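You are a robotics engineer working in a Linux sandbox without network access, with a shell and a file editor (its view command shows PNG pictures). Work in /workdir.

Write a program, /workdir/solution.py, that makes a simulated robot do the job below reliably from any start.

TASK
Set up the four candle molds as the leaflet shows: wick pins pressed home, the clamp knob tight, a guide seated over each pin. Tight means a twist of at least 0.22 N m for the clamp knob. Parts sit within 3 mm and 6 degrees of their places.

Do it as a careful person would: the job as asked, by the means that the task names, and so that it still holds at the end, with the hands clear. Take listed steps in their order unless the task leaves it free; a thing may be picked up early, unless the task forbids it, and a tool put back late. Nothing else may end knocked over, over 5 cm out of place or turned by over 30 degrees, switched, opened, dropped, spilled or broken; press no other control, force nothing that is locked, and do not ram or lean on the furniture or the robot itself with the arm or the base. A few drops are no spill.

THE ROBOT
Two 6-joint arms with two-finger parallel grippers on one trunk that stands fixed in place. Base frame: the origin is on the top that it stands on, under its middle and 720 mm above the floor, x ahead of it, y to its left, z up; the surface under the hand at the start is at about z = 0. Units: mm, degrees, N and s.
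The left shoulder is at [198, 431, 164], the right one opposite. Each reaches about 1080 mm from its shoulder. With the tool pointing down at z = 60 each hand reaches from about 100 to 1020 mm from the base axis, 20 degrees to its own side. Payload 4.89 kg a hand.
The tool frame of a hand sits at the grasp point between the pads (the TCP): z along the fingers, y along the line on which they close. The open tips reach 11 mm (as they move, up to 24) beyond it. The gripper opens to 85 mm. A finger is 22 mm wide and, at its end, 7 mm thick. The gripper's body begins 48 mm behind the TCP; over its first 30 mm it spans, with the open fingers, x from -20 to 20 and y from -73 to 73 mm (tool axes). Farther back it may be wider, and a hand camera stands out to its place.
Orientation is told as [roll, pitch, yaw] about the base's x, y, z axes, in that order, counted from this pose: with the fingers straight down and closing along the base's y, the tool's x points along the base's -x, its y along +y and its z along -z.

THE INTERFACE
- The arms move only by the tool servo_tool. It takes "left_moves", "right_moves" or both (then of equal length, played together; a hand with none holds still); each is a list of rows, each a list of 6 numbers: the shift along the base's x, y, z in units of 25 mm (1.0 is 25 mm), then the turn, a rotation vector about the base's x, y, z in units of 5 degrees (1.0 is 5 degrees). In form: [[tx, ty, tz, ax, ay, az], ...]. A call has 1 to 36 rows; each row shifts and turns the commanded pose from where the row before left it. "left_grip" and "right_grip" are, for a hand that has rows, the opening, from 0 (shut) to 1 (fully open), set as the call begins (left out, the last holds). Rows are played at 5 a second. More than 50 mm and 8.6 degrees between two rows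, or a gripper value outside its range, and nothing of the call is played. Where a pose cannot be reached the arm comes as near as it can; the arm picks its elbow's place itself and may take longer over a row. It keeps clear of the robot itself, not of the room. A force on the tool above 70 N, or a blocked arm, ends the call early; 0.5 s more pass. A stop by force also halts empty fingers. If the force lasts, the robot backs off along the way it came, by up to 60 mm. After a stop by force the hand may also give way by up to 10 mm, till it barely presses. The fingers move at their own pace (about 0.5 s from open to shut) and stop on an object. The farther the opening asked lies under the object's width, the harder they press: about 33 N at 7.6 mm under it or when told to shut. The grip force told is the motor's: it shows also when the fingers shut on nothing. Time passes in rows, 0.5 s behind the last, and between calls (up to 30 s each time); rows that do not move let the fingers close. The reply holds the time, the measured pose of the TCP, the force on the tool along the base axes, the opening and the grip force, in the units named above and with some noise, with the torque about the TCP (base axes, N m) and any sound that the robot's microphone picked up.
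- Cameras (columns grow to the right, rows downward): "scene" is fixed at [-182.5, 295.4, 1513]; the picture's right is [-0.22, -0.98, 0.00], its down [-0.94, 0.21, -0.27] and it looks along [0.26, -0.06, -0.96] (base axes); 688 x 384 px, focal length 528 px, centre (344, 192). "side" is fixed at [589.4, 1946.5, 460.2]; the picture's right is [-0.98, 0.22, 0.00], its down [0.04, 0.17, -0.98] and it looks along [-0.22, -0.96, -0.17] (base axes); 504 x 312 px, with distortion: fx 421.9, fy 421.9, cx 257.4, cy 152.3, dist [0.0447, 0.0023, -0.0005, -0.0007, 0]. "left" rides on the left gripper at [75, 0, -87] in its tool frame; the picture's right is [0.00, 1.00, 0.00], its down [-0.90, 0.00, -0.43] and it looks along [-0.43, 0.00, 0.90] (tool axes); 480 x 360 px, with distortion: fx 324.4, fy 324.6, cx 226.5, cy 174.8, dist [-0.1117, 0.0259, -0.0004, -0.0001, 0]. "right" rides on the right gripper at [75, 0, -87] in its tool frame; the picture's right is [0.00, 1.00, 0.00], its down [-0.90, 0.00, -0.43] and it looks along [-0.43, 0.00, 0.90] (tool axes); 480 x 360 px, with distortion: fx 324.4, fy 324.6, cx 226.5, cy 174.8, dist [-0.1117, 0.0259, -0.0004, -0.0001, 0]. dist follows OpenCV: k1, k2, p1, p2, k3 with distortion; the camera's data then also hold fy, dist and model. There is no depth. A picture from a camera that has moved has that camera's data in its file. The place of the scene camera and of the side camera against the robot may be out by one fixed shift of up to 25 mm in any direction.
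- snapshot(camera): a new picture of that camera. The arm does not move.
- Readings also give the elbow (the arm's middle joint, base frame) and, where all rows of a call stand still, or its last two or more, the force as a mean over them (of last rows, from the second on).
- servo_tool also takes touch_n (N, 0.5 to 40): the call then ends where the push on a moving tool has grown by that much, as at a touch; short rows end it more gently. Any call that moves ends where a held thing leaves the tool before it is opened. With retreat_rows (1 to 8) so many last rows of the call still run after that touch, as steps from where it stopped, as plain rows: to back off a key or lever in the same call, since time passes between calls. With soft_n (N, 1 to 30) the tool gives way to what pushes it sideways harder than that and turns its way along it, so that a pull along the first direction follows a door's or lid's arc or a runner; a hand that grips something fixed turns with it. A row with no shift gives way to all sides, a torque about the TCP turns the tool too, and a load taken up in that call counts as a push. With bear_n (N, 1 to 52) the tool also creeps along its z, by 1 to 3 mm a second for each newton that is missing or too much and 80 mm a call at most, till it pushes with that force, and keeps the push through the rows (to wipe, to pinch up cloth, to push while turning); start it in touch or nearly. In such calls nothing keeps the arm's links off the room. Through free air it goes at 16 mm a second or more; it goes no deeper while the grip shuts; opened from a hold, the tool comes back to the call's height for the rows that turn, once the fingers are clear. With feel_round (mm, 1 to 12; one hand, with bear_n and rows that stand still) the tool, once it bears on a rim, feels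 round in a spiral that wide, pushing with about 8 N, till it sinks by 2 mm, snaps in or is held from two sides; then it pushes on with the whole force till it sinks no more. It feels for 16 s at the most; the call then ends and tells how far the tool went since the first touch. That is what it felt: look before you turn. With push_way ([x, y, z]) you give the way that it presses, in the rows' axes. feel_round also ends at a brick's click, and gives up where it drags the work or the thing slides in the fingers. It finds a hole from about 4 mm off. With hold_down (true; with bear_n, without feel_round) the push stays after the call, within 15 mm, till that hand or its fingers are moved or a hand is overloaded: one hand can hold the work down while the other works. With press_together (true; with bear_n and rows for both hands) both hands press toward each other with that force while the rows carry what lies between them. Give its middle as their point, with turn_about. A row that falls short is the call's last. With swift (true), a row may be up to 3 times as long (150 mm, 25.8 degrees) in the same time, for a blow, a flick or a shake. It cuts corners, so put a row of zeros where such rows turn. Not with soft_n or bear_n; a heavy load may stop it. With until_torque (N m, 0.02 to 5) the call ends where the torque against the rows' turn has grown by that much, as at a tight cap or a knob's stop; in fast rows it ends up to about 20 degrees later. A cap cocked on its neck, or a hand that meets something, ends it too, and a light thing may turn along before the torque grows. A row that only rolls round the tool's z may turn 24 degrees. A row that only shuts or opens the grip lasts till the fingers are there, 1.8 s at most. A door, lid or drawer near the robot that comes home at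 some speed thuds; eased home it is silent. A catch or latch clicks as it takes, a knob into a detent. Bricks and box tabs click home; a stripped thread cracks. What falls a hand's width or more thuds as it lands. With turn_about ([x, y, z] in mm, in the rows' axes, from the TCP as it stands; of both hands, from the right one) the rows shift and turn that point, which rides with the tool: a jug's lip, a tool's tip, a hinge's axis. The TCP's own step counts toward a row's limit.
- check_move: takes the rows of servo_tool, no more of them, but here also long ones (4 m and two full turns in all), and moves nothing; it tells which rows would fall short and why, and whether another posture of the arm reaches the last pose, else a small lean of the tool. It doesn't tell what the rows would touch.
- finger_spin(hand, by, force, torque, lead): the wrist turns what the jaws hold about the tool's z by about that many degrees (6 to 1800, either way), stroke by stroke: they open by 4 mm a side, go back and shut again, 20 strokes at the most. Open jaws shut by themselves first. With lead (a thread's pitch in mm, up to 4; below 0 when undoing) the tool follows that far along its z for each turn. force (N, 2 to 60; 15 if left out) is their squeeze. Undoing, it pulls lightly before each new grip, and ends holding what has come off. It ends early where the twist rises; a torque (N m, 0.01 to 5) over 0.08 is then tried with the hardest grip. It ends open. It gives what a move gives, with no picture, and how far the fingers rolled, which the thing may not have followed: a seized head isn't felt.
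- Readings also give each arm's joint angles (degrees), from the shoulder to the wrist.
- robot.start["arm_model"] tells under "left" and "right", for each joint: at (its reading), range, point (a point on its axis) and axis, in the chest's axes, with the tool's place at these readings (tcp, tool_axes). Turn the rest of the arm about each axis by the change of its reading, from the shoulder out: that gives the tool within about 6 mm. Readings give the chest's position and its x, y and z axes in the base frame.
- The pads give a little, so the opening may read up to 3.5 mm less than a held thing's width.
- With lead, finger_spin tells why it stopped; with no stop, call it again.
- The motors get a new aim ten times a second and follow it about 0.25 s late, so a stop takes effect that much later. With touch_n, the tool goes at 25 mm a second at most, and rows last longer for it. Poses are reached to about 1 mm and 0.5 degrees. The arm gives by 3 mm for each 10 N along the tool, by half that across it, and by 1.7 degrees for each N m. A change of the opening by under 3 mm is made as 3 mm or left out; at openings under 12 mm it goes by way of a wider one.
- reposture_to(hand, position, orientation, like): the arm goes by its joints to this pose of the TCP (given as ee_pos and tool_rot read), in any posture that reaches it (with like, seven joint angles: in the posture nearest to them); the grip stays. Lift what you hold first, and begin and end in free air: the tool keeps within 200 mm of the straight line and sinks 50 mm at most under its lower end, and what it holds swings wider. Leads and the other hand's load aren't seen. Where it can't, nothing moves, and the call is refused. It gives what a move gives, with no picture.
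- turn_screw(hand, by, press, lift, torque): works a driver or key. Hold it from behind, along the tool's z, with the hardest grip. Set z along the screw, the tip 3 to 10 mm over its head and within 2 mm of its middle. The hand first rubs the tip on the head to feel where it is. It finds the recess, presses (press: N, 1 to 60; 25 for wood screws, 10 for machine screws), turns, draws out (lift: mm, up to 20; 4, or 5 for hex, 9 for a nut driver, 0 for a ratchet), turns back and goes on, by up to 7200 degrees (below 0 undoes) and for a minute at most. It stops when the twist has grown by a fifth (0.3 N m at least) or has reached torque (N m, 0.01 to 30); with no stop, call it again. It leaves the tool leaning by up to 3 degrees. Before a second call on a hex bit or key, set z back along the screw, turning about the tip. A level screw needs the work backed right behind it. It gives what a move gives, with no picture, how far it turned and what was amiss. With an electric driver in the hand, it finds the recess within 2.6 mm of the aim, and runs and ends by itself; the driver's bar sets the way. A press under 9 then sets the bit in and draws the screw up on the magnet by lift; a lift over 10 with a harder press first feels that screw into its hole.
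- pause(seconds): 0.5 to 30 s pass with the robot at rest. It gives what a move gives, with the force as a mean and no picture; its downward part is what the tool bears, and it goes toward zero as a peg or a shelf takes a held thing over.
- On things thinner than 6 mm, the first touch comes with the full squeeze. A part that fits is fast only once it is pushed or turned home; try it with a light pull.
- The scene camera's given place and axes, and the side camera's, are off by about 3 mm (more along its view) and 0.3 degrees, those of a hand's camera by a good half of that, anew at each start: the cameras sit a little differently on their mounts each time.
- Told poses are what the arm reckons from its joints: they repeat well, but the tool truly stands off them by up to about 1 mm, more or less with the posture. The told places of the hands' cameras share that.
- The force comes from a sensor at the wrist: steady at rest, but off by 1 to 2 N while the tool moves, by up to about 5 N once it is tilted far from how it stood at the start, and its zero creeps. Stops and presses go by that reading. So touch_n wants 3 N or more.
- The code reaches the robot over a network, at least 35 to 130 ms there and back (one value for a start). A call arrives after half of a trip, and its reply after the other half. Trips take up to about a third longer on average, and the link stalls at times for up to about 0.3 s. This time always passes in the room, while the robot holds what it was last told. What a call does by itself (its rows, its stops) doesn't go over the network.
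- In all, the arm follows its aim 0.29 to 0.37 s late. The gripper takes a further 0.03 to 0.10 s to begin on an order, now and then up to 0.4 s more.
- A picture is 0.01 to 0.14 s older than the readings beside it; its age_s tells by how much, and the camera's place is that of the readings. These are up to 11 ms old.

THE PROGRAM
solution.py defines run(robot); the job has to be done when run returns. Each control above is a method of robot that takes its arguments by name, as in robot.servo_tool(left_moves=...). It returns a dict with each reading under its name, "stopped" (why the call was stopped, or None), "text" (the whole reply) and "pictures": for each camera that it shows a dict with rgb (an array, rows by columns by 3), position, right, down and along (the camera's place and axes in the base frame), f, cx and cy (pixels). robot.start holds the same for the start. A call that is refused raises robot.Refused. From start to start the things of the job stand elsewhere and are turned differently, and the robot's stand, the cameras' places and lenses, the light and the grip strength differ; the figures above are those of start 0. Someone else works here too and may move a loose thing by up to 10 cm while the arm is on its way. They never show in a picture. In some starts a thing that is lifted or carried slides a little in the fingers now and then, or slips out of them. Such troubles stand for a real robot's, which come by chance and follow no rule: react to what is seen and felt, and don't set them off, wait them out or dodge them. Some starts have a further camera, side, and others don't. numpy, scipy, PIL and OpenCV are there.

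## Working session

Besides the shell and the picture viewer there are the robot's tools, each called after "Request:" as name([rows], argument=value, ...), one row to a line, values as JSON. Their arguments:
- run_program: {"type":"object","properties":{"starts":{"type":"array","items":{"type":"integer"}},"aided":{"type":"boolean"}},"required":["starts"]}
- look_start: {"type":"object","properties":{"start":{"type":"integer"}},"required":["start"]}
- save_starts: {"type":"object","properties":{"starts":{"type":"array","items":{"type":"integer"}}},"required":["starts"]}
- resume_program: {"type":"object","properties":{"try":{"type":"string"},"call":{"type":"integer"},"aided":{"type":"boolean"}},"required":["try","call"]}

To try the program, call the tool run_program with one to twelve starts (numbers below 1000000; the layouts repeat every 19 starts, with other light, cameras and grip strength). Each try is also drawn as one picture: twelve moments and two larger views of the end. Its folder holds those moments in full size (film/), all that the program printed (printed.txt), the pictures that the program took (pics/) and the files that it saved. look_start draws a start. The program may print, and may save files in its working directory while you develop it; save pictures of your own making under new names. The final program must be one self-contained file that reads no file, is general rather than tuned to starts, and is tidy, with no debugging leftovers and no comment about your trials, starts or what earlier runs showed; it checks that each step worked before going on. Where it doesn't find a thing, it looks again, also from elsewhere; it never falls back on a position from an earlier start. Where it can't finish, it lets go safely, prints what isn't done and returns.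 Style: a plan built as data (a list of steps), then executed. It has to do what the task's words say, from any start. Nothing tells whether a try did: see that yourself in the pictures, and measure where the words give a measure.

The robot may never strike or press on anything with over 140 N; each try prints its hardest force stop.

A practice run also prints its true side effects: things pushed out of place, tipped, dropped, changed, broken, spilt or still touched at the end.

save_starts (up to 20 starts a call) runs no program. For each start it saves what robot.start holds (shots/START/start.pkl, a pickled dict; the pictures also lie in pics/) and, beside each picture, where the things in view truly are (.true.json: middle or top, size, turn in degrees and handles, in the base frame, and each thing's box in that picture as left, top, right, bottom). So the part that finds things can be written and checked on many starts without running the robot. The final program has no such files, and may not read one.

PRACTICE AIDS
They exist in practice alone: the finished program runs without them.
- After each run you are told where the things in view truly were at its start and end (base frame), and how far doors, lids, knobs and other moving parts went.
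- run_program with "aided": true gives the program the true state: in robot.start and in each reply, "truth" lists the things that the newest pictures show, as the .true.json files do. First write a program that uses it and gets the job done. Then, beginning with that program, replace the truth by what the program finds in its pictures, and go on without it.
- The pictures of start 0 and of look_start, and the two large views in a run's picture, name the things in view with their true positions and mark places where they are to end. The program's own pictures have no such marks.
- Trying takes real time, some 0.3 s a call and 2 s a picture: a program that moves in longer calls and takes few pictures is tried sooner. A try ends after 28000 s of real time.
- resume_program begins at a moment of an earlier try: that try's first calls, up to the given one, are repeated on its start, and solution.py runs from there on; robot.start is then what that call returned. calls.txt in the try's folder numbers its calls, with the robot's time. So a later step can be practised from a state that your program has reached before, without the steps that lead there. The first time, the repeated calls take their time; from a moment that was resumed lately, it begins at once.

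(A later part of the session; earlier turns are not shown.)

View /workdir/dev/a.png

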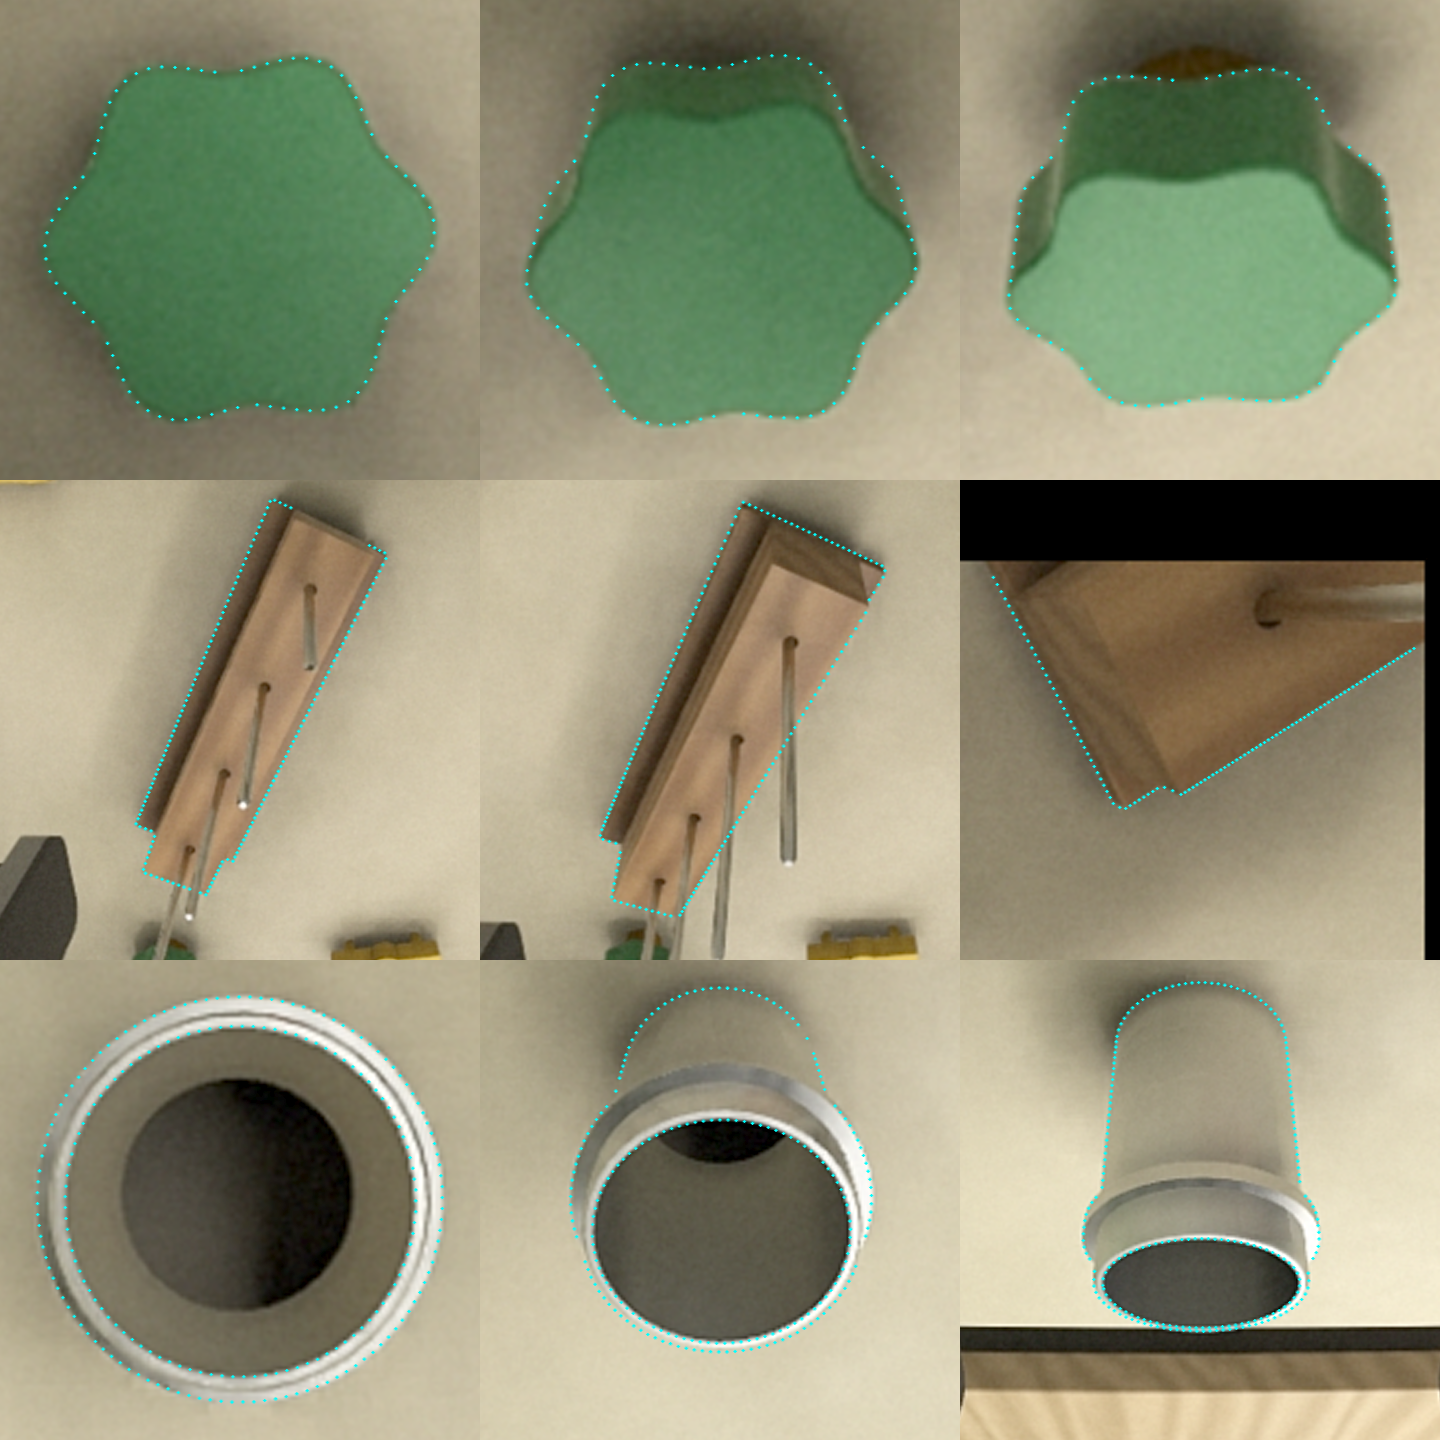

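```bash
cd /workdir; ls; ls dev src runs; cat src/00_geometry.py
```

```text
dev
pics
runs
shots
solution.py
src
start0
dev:
a.png
b.png
c.png
chk.py
col.py
d.png
dims1.py
dims2.py
dims3.py
f_base.png
f_guide.png
f_guide8.png
f_knob.png
f_plate.png
f_plate8.png
f_rack.png
f_seal.png
f_seal8.png
f_tube.png
f_tube8.png
fit0.py
hdr.py
k.py
kin0.py
left.png
lib0.py
m8_left.npy
m8_right.npy
mont.py
ortho.py
ov0.png
ov1.png
ov2.png
ov3.png
overview.py
right.png
things.py

runs:
002_start1
003_start1
004_start1
005_start8
006_start8
007_start8
008_start6

src:
00_geometry.py
10_kinematics.py
20_vision.py
# ---------------------------------------------------------------------------
# Geometry. Poses are 4 x 4 matrices in mm; angles are in degrees.
# ---------------------------------------------------------------------------

UP = np.array([0.0, 0.0, 1.0])
TOOL_DOWN = np.diag([-1.0, 1.0, -1.0, 1.0])


def shift(x=0.0, y=0.0, z=0.0):
    pose = np.eye(4)
    pose[:3, 3] = x, y, z
    return pose


def turn(x=0.0, y=0.0, z=0.0):
    """The pose turned by the rotation vector (x, y, z)."""
    pose = np.eye(4)
    pose[:3, :3] = cv2.Rodrigues(np.radians([x, y, z], dtype=float))[0]
    return pose


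def inverse(pose):
    return np.linalg.inv(pose)


def apply(pose, points):
    return np.asarray(points, float) @ pose[:3, :3].T + pose[:3, 3]


def place_of(pose):
    return pose[..., :3, 3]


def yaw_of(pose):
    return np.degrees(np.arctan2(pose[1, 0], pose[0, 0]))


def tilt_of(pose):
    return np.degrees(np.arccos(np.clip(pose[2, 2], -1.0, 1.0)))


def rotation_between(start, end):
    """The rotation vector, in base axes, that leads from one pose to another."""
    return Rotation.from_matrix(end[:3, :3] @ start[:3, :3].T).as_rotvec(degrees=True)


def wrap(angle, period=360.0):
    return (angle + period / 2) % period - period / 2


def length(vector):
    return np.linalg.norm(vector, axis=-1)


def apart(first, second):
    """The level distance between two poses."""
    return float(length((place_of(first) - place_of(second))[:2]))


def tool_at(x, y, z, yaw=0.0, lean=0.0):
    """A tool pose; lean swings the tool about the line on which the fingers close."""
    return shift(x, y, z) @ turn(z=yaw) @ turn(y=lean) @ TOOL_DOWN


def straight(start, end, step=10.0, swing=4.0):
    """Evenly spaced poses on the straight way between two poses, both included."""
    offset, rotation = place_of(end) - place_of(start), rotation_between(start, end)
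    count = max(1, int(np.ceil(max(length(offset) / step, length(rotation) / swing))))
    share = np.linspace(0.0, 1.0, count + 1)[:, None]
    poses = np.tile(np.eye(4), (count + 1, 1, 1))
    poses[:, :3, :3] = Rotation.from_rotvec(share * rotation, degrees=True).as_matrix() @ start[:3, :3]
    poses[:, :3, 3] = place_of(start) + share * offset
    return poses


def circle(radius, z, x=0.0, y=0.0, corners=40):
    angle = np.arange(corners) * 2 * np.pi / corners
    return np.c_[x + radius * np.cos(angle), y + radius * np.sin(angle), np.full(corners, float(z))]


def drum(radius, low, high, top_radius=None, x=0.0, y=0.0):
    return np.r_[circle(radius, low, x, y), circle(top_radius or radius, high, x, y)]


def brick(xs, ys, zs):
    return np.array([(x, y, z) for z in zs for x in xs for y in ys], float)


def beads(start, end, radius, count):
    """A row of spheres (x, y, z, radius)."""
    return np.c_[np.linspace(start, end, count), np.full(count, float(radius))]


@dataclass
class Block:
    """An obstacle: a box around its pose's origin, widened in its own x and y by a radius."""
    pose: np.ndarray
    half: tuple
    radius: float = 0.0


def block(pose, xs, ys, zs, radius=0.0):
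    spans = np.array([xs, ys, zs], float)
    return Block(pose @ shift(*spans.mean(1)), tuple((spans[:, 1] - spans[:, 0]) / 2), radius)


def post(pose, radius, low, high):
    return block(pose, (0, 0), (0, 0), (low, high), radius)


def gap_to_blocks(spheres, blocks, horizon=60.0):
    """The least distance between spheres (..., 4) and blocks, up to the horizon."""
    spheres = spheres.reshape(-1, 4)
    least = horizon
    for item in blocks:
        extent = np.abs(item.pose[:3, :3]) @ (np.array(item.half) + [item.radius, item.radius, 0.0])
        near = spheres[spheres[:, 2] - spheres[:, 3] < item.pose[2, 3] + extent[2] + least]
        near = near[(np.abs(near[:, :2] - item.pose[:2, 3]) - near[:, 3:] < extent[:2] + least).all(1)]
        if len(near):
            out = np.abs((near[:, :3] - item.pose[:3, 3]) @ item.pose[:3, :3]) - item.half
            side = length(np.maximum(out[:, :2], 0)) + np.minimum(out[:, :2].max(1), 0) - item.radius
            both = np.c_[side, out[:, 2]]
            gaps = length(np.maximum(both, 0)) + np.minimum(both.max(1), 0) - near[:, 3]
            least = min(least, gaps.min())
            if least < 0:
                break
    return least


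def gap_between(first, second):
    """The least distance between two sets of spheres (..., n, 4), for each leading index."""
    offsets = first[..., :, None, :3] - second[..., None, :, :3]
    return (length(offsets) - first[..., :, None, 3] - second[..., None, :, 3]).min((-1, -2))
```

```bash
cd /workdir; cat src/10_kinematics.py; cat src/20_vision.py
```

```text
# ---------------------------------------------------------------------------
# The arms. A posture is (heading, reach, height, pitch, roll, twist): the
# first joint, the wrist's place in the arm's plane, the tool's lean within
# and out of that plane, and the last joint. The left arm mirrors the right.
# ---------------------------------------------------------------------------

UPPER_ARM, FOREARM, WRIST_ASIDE, WRIST_AHEAD, WRIST_TO_TCP = 425.0, 392.0, 134.0, 100.0, 242.0
FULL_OPENING = 85.0


def tip_depth(opening):
    """How far the finger tips reach beyond the TCP at this opening."""
    return float(np.sqrt(57.0 ** 2 - (opening / 2 - 5.0) ** 2)) - 32.5


def hand_spheres(opening):
    """Spheres in the tool frame that cover the fingers, the gripper's body and its camera."""
    tip, inner = tip_depth(opening), opening / 2
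    rows = [beads((0, 0, -128), (0, 0, -100), 41, 2), beads((0, -24, -70), (0, 24, -70), 25, 3),
            beads((82, 0, -103), (82, 0, -103), 27, 1), beads((45, 0, -128), (62, 0, -118), 15, 2)]
    for side in (-1, 1):
        for out, back, radius, count in ((3.5, 3.5, 4, 4), (5, 12, 5, 3), (7, 22, 7.5, 2), (9, 34, 9, 2),
                                         (11, 46, 12, 2), (22, 52, 10, 2)):
            edge = (11 if back < 40 else 17) - radius + 0.5
            y = side * (inner + out)
            rows.append(beads((-edge, y, tip - back), (edge, y, tip - back), radius, count))
        knuckle = side * (44 + 0.18 * opening)
        rows.append(beads((-7, knuckle, -62), (7, knuckle, -62), 16, 2))
        rows.append(beads((-5, knuckle * 0.9, -84), (5, knuckle * 0.9, -84), 17, 2))
    return np.vstack(rows)


def carried(poses, spheres):
    """Spheres given in the tool frame, at each of the tool poses."""
    centres = np.einsum("nij,kj->nki", poses[:, :3, :3], spheres[:, :3]) + poses[:, None, :3, 3]
    return np.concatenate([centres, np.broadcast_to(spheres[:, 3:], centres.shape[:2] + (1,))], 2)


class Kinematics:
    def __init__(self, shoulder):
        self.shoulder = np.array(shoulder, float)
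        self.mirror = np.array([1.0, -np.sign(shoulder[1]), 1.0])

    def postures(self, poses):
        """The postures for tool poses; NaN where the wrist is too near the first axis."""
        poses = np.reshape(poses, (-1, 4, 4))
        tool_x, tool_z = poses[:, :3, 0] * self.mirror, poses[:, :3, 2] * self.mirror
        wrist = (place_of(poses) - self.shoulder) * self.mirror - WRIST_TO_TCP * tool_z
        square = (wrist[:, :2] ** 2).sum(1) - WRIST_ASIDE ** 2
        reach = np.sqrt(np.where(square > 0, square, np.nan))
        heading = np.arctan2(wrist[:, 1], wrist[:, 0]) - np.arctan2(WRIST_ASIDE, reach)
        ahead, aside = self._plane(heading)
        link = np.cross(tool_z, aside)
        link /= length(link)[:, None]
        pitch = np.arctan2(-link[:, 2], (link * ahead).sum(1))
        roll = -np.arcsin(np.clip((tool_z * aside).sum(1), -1, 1))
        twist = np.arctan2((tool_x * np.cross(link, tool_z)).sum(1), -(tool_x * link).sum(1))
        return np.c_[wrap(np.degrees(heading)), reach, wrist[:, 2], np.degrees(np.c_[pitch, roll, twist])]

    @staticmethod
    def _plane(heading):
        cos, sin = np.cos(heading), np.sin(heading)
        return np.c_[cos, sin, 0 * cos], np.c_[-sin, cos, 0 * cos]

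    def _frames(self, postures):
        heading, pitch, roll, twist = np.radians(postures[:, [0, 3, 4, 5]]).T[:, :, None]
        ahead, aside = self._plane(heading[:, 0])
        link = np.cos(pitch) * ahead - np.sin(pitch) * UP
        tool_z = -np.cos(roll) * (np.sin(pitch) * ahead + np.cos(pitch) * UP) - np.sin(roll) * aside
        tool_x = -np.cos(twist) * link + np.sin(twist) * np.cross(link, tool_z)
        wrist = postures[:, 1:2] * ahead + postures[:, 2:3] * UP + WRIST_ASIDE * aside
        return ahead, aside, link, tool_x, tool_z, wrist

    def poses(self, postures):
        _, _, _, tool_x, tool_z, wrist = self._frames(np.reshape(postures, (-1, 6)))
        poses = np.tile(np.eye(4), (len(wrist), 1, 1))
        poses[:, :3, 0], poses[:, :3, 2] = tool_x * self.mirror, tool_z * self.mirror
        poses[:, :3, 1] = np.cross(poses[:, :3, 2], poses[:, :3, 0])
        poses[:, :3, 3] = (wrist + WRIST_TO_TCP * tool_z) * self.mirror + self.shoulder
        return poses

    def links(self, postures):
        """Spheres (postures, n, 4) on the column, upper arm, forearm and wrist; None beyond the joints."""
        postures = np.reshape(postures, (-1, 6))
        if not np.isfinite(postures).all():
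            return None
        ahead, aside, link, _, tool_z, wrist = self._frames(postures)
        end = wrist - WRIST_AHEAD * link - WRIST_ASIDE * aside
        out, high = (end * ahead).sum(1), end[:, 2]
        bend = np.arccos(np.clip((out ** 2 + high ** 2 - UPPER_ARM ** 2 - FOREARM ** 2)
                                 / (2 * UPPER_ARM * FOREARM), -1, 1))
        lift = np.arctan2(out, high) - np.arctan2(FOREARM * np.sin(bend), UPPER_ARM + FOREARM * np.cos(bend))
        joints = np.c_[postures[:, 0], np.degrees(np.c_[lift, bend, lift + bend]), postures[:, 4:]]
        joints[:, 3] -= postures[:, 3]
        if (joints < (-165, -90, 20, -60, -62, -171)).any() or (joints > (165, 107, 161, 265, 62, 171)).any():
            return None
        elbow = UPPER_ARM * (np.sin(lift)[:, None] * ahead + np.cos(lift)[:, None] * UP)
        zero = 0 * elbow

        def rod(start, stop, radius, count):
            centres = np.linspace(start, stop, count, axis=1) * self.mirror + self.shoulder
            return np.concatenate([centres, np.full(centres.shape[:2] + (1,), float(radius))], 2)

        return {
            "column": rod(zero - 130 * UP, zero + 15 * UP, 62, 5),
            "upper arm": np.concatenate([rod(75 * aside, 145 * aside, 62, 3),
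                                         rod(138 * aside, elbow + 138 * aside, 51, 11)[:, 1:-1],
                                         rod(elbow + 15 * aside, elbow + 145 * aside, 62, 4)], 1),
            "forearm": rod(elbow + 7 * aside, end + 7 * aside, 42, 11)[:, 1:],
            "wrist": np.concatenate([rod(end - 15 * aside, end + 100 * aside, 42, 4),
                                     rod(wrist - 115 * link, wrist - 35 * link, 42, 3),
                                     rod(wrist - 15 * tool_z, wrist + 75 * tool_z, 42, 3)], 1)}


# ---------------------------------------------------------------------------
# Pictures, and fitting a shape's edges to them.
# ---------------------------------------------------------------------------

# Weights on a picture's colours, once these are divided by the table's colour.
CHANNELS = {"dark": (-1 / 3, -1 / 3, -1 / 3), "light": (1 / 3, 1 / 3, 1 / 3), "either": (1 / 3, 1 / 3, 1 / 3),
            "red": (1, -1, 0), "yellow": (0.5, 0.5, -1), "green": (-1, 1, 0), "wood": (1, 0, -1),
            "paper": (0, 0, 1)}
TABLE_TINT = np.array([0.05, -0.205])


def camera_pose(picture):
    left, _, right = np.linalg.svd(np.array([picture["right"], picture["down"], picture["along"]], float).T)
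    pose = shift(*picture["position"])
    pose[:3, :3] = left @ right
    return pose


def tints_of(colours):
    """The logarithms of red and blue against green, which shade leaves alone."""
    return np.log((colours[..., ::2] + 0.02) / (colours[..., 1:2] + 0.02))


def table_tint(picture):
    """The commonest bright beige of a picture, which is the table under this camera's cast."""
    colours = cv2.blur(picture["rgb"].astype(np.float32) / 170, (5, 5))[::3, ::3].reshape(-1, 3)
    tints = tints_of(colours[colours.mean(1) > 0.5])
    tint = TABLE_TINT
    for width in (0.16, 0.1, 0.06, 0.04):
        near = tints[length(tints - tint) < width]
        tint = np.median(near, 0) if len(near) > 50 else tint
    return tint


class View:
    """A picture with its camera, its colours taken against the table's."""

    def __init__(self, picture, tint, mount=np.eye(4)):
        self.pose = camera_pose(picture) @ mount
        self.focal = np.array([picture["f"], picture.get("fy", picture["f"])], float)
        self.centre = np.array([picture["cx"], picture["cy"]], float)
        self.distortion = np.array(picture.get("dist", np.zeros(5)), float)
        colours = picture["rgb"].astype(np.float32) / (170 * np.exp([tint[0], 0, tint[1]])).astype(np.float32)
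        coarse = cv2.blur(colours, (3, 3))[::3, ::3]
        table = coarse.mean(2)[(length(tints_of(coarse)) < 0.06) & (coarse.mean(2) > 0.45)]
        self.colours = colours / np.float32(np.percentile(table, 60) if len(table) > 200 else 1.0)
        self.size = np.array(colours.shape[1::-1])
        self.blind = np.zeros(colours.shape[:2], np.uint8)

    @property
    def eye(self):
        return place_of(self.pose)

    def channel(self, name):
        return self.colours @ np.array(CHANNELS[name], np.float32)

    def local(self, points):
        return (np.asarray(points, float) - self.eye) @ self.pose[:3, :3]

    def lens(self, local):
        """Pixels of points in the camera's frame; what is far outside the field stays outside."""
        flat = local[..., :2] / np.maximum(local[..., 2:], 1e-3)
        flat = flat / np.maximum(length(flat)[..., None] / 3.0, 1.0)
        x, y = flat[..., 0], flat[..., 1]
        k1, k2, p1, p2, k3 = self.distortion
        r = np.minimum(x * x + y * y, 2.0)
        gain = 1 + r * (k1 + r * (k2 + r * k3))
        return np.stack([x * gain + 2 * p1 * x * y + p2 * (r + 2 * x * x),
                         y * gain + p1 * (r + 2 * y * y) + 2 * p2 * x * y], -1) * self.focal + self.centre

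    def pixels(self, points):
        return self.lens(self.local(points))

    def on_level(self, pixels, z):
        """Where the rays of pixels meet the height z; NaN for those that don't."""
        matrix = np.array([[self.focal[0], 0, self.centre[0]], [0, self.focal[1], self.centre[1]], [0, 0, 1]])
        flat = cv2.undistortPoints(np.reshape(pixels, (-1, 1, 2)).astype(float), matrix, self.distortion)[:, 0]
        rays = np.c_[flat, np.ones(len(flat))] @ self.pose[:3, :3].T
        return self.eye + rays * ((z - self.eye[2]) / np.where(rays[:, 2] < -0.05, rays[:, 2], np.nan))[:, None]

    def shows(self, pixels, border=3):
        inside = ((pixels >= border) & (pixels < self.size - 1 - border)).all(-1)
        columns, rows = np.moveaxis(np.clip(pixels, 0, self.size - 1).round().astype(int), -1, 0)
        return inside & (self.blind[rows, columns] == 0)

    def read(self, image, pixels):
        """An image's values at pixels (rows, columns, 2), between its own."""
        return cv2.remap(image, pixels.astype(np.float32), None, cv2.INTER_CUBIC, borderMode=cv2.BORDER_REPLICATE)

    def silhouette(self, bodies, grow=0):
        """The mask of convex bodies, each given by its corners in the base frame."""
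        mask = np.zeros_like(self.blind)
        for corners in bodies:
            local = self.local(corners)
            local = local[local[:, 2] > 10]
            if len(local) >= 3:
                flat = np.c_[local[:, :2] / local[:, 2:], np.ones(len(local))]
                hull = flat[cv2.convexHull(flat[:, :2].astype(np.float32), returnPoints=False)[:, 0]]
                outline = np.linspace(hull, np.roll(hull, -1, 0), 6, endpoint=False, axis=1).reshape(-1, 3)
                cv2.fillPoly(mask, [np.round(self.lens(outline) * 8).astype(np.int32)], 1, shift=3)
        return cv2.dilate(mask, np.ones((2 * grow + 1,) * 2, np.uint8)) if grow else mask

    def without(self, mask):
        """The same picture with more of it left out."""
        view = copy.copy(self)
        view.blind = self.blind | mask
        return view


class Solid:
    """A convex body; its outline stands out in the channel, or it only hides things."""

    def __init__(self, corners, channel=None):
        self.corners, self.channel = np.asarray(corners, float), channel
        self.planes = np.unique(ConvexHull(self.corners).equations.round(5), axis=0)

    def entered(self, eye, points, inset):
        """How far along the rays from the eye to the points the body begins; inf where they miss it."""
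        room = -(self.planes[:, :3] @ eye + self.planes[:, 3] + inset)
        slope = (points - eye) @ self.planes[:, :3].T
        share = room / np.where(np.abs(slope) < 1e-9, 1e-9, slope)
        first = np.where(slope < 0, share, -np.inf).max(1)
        return np.where(first < np.where(slope >= 0, share, np.inf).min(1), first, np.inf)


@dataclass
class Shape:
    """Convex solids, and rims: closed lines whose inside stands out in a channel."""
    solids: list
    rims: list = field(default_factory=list)

    def moved(self, pose):
        return Shape([Solid(apply(pose, solid.corners), solid.channel) for solid in self.solids],
                     [(apply(pose, line), channel) for line, channel in self.rims])

    def __add__(self, other):
        return Shape(self.solids + other.solids, self.rims + other.rims)

    def bodies(self, pose):
        return [apply(pose, solid.corners) for solid in self.solids]

    def edges(self, pose, view, spacing=3.0):
        """For each line: points on its visible stretches, their tangents (own frame), and its channel."""
        eye = apply(inverse(pose), view.eye)
        lines = [(solid.corners, solid.channel, solid) for solid in self.solids if solid.channel]
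        for corners, channel, owner in lines + [(line, channel, None) for line, channel in self.rims]:
            local = view.local(apply(pose, corners))
            if local[:, 2].min() < 15:
                continue
            flat = (local[:, :2] / local[:, 2:] * view.focal).astype(np.float32)
            order = cv2.convexHull(flat, returnPoints=False)[:, 0] if owner else np.arange(len(flat))
            if cv2.contourArea(flat[order], oriented=True) < 0:
                order = order[::-1]
            following = np.roll(order, -1)
            spans = length(flat[following] - flat[order]).astype(float)
            ends = np.cumsum(spans)
            marks = np.arange(spacing / 2, ends[-1], max(spacing, ends[-1] / 400))
            side = np.searchsorted(ends, marks)
            tangents = (corners[following] - corners[order])[side]
            points = corners[following][side] - tangents * ((ends[side] - marks) / spans[side])[:, None]
            keep = np.ones(len(points), bool)
            for solid in self.solids:
                if solid is not owner:
                    merges = owner is not None and solid.channel == channel
                    keep &= solid.entered(eye, points, -0.3 if merges else 0.3) >= (np.inf if merges else 0.999)
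            if keep.any():
                yield points[keep], tangents[keep], channel


@dataclass
class Fit:
    pose: np.ndarray
    match: float            # the share of the visible edges that lie on the picture's edges
    seen: float             # the share of the edges that the pictures could show
    mount: np.ndarray       # the correction of the camera's place, where that was fitted too

    def good(self, match=0.6, seen=0.3):
        return self.match >= match and self.seen >= seen


def nearest_edges(shape, pose, view, reach):
    """Pairs the shape's edge points with the picture's edges within so many pixels across them."""
    found, total = [], 0
    steps = np.arange(-reach - 1.5, reach + 1.6, 0.5)
    for points, tangents, channel in shape.edges(pose, view):
        total += len(points)
        pixels = view.pixels(apply(pose, points))
        keep = view.shows(pixels)
        if not keep.any():
            continue
        points, pixels = points[keep], pixels[keep]
        along = view.pixels(apply(pose, points + 1e-3 * tangents[keep])) - pixels
        along /= length(along)[:, None] + 1e-12
        outward = np.c_[along[:, 1], -along[:, 0]]
        image = view.channel(channel)
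        across = pixels[:, None] + steps[:, None] * outward[:, None]
        profile = sum(view.read(image, across + aside * along[:, None]) for aside in (-1, 0, 1)) / 3
        drop = profile[:, :-2] - profile[:, 2:]
        drop = (drop[:, :-2] + 2 * drop[:, 1:-1] + drop[:, 2:]) / 4
        drop = np.abs(drop) if channel == "either" else drop
        peaks = (drop[:, 1:-1] >= drop[:, :-2]) & (drop[:, 1:-1] >= drop[:, 2:])
        merit = peaks * drop[:, 1:-1] * np.exp(-0.5 * (steps[3:-3] / reach) ** 2)
        best, rows = merit.argmax(1) + 1, np.arange(len(points))
        before, peak, after = drop[rows, best - 1], drop[rows, best], drop[rows, best + 1]
        offset = steps[best + 2] + 0.25 * (before - after) / np.minimum(before - 2 * peak + after, -1e-6)
        weight = np.where(merit.max(1) > 0, np.clip((peak - 0.008) / 0.04, 0, 1), 0)
        found.append((points, pixels + outward * np.clip(offset, -reach, reach)[:, None], outward, weight))
    if not found:
        return np.zeros((0, 3)), np.zeros((0, 2)), np.zeros((0, 2)), np.zeros(0), total
    return (*map(np.concatenate, zip(*found)), total)


def fit_shape(shape, guess, views, slack, reaches=(8, 4, 2, 2), pivot=None, mount_slack=(0,) * 6):
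    """Moves a shape till its edges lie on those of the pictures.

    slack says how far it may shift along and turn about the axes of pivot (by default the base's axes at
    the shape's origin); mount_slack the same for the camera on its mount.
    """
    pivot = shift(*place_of(guess)) if pivot is None else pivot
    relative = inverse(pivot) @ guess
    spread = np.array([*slack, *mount_slack, 0.3], float)
    free = np.nonzero(spread)[0]
    values = np.zeros(13)

    def state(values):
        return (pivot @ shift(*values[:3]) @ turn(*values[3:6]) @ relative,
                shift(*values[6:9]) @ turn(*values[9:12]))

    def misses(values, pairs):
        pose, mount = state(values)
        return np.concatenate([
            ((view.lens(apply(inverse(view.pose @ mount) @ pose, points)) - edges) * outward).sum(1) + values[12]
            for view, (points, edges, outward, _, _) in zip(views, pairs)])

    for reach in reaches:
        pose, mount = state(values)
        remounted = [copy.copy(view) for view in views]
        for view in remounted:
            view.pose = view.pose @ mount
        pairs = [nearest_edges(shape, pose, view, reach) for view in remounted]
        strength = np.concatenate([pair[3] for pair in pairs])
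        if strength.sum() < 5:
            return Fit(pose, 0.0, len(strength) / max(1, sum(pair[4] for pair in pairs)), mount)
        miss = misses(values, pairs)
        slopes = np.stack([(misses(values + 0.01 * np.eye(13)[i], pairs) - miss) / 0.01 for i in free], 1)
        step = np.zeros(len(free))
        for width in (1.0, 0.5, 0.3, 0.25, 0.25):
            weight = strength / (1 + ((miss + slopes @ step) / (reach * width)) ** 2)
            normal = slopes.T @ (slopes * weight[:, None]) + np.diag(spread[free] ** -2.0)
            step = -np.linalg.solve(normal, slopes.T @ (weight * miss) + values[free] / spread[free] ** 2)
        values[free] += step
    hits = (np.abs(misses(values, pairs)) < 1.0) & (strength > 0.15)
    pose, mount = state(values)
    return Fit(pose, float(hits.mean()), len(hits) / sum(pair[4] for pair in pairs), mount)
```

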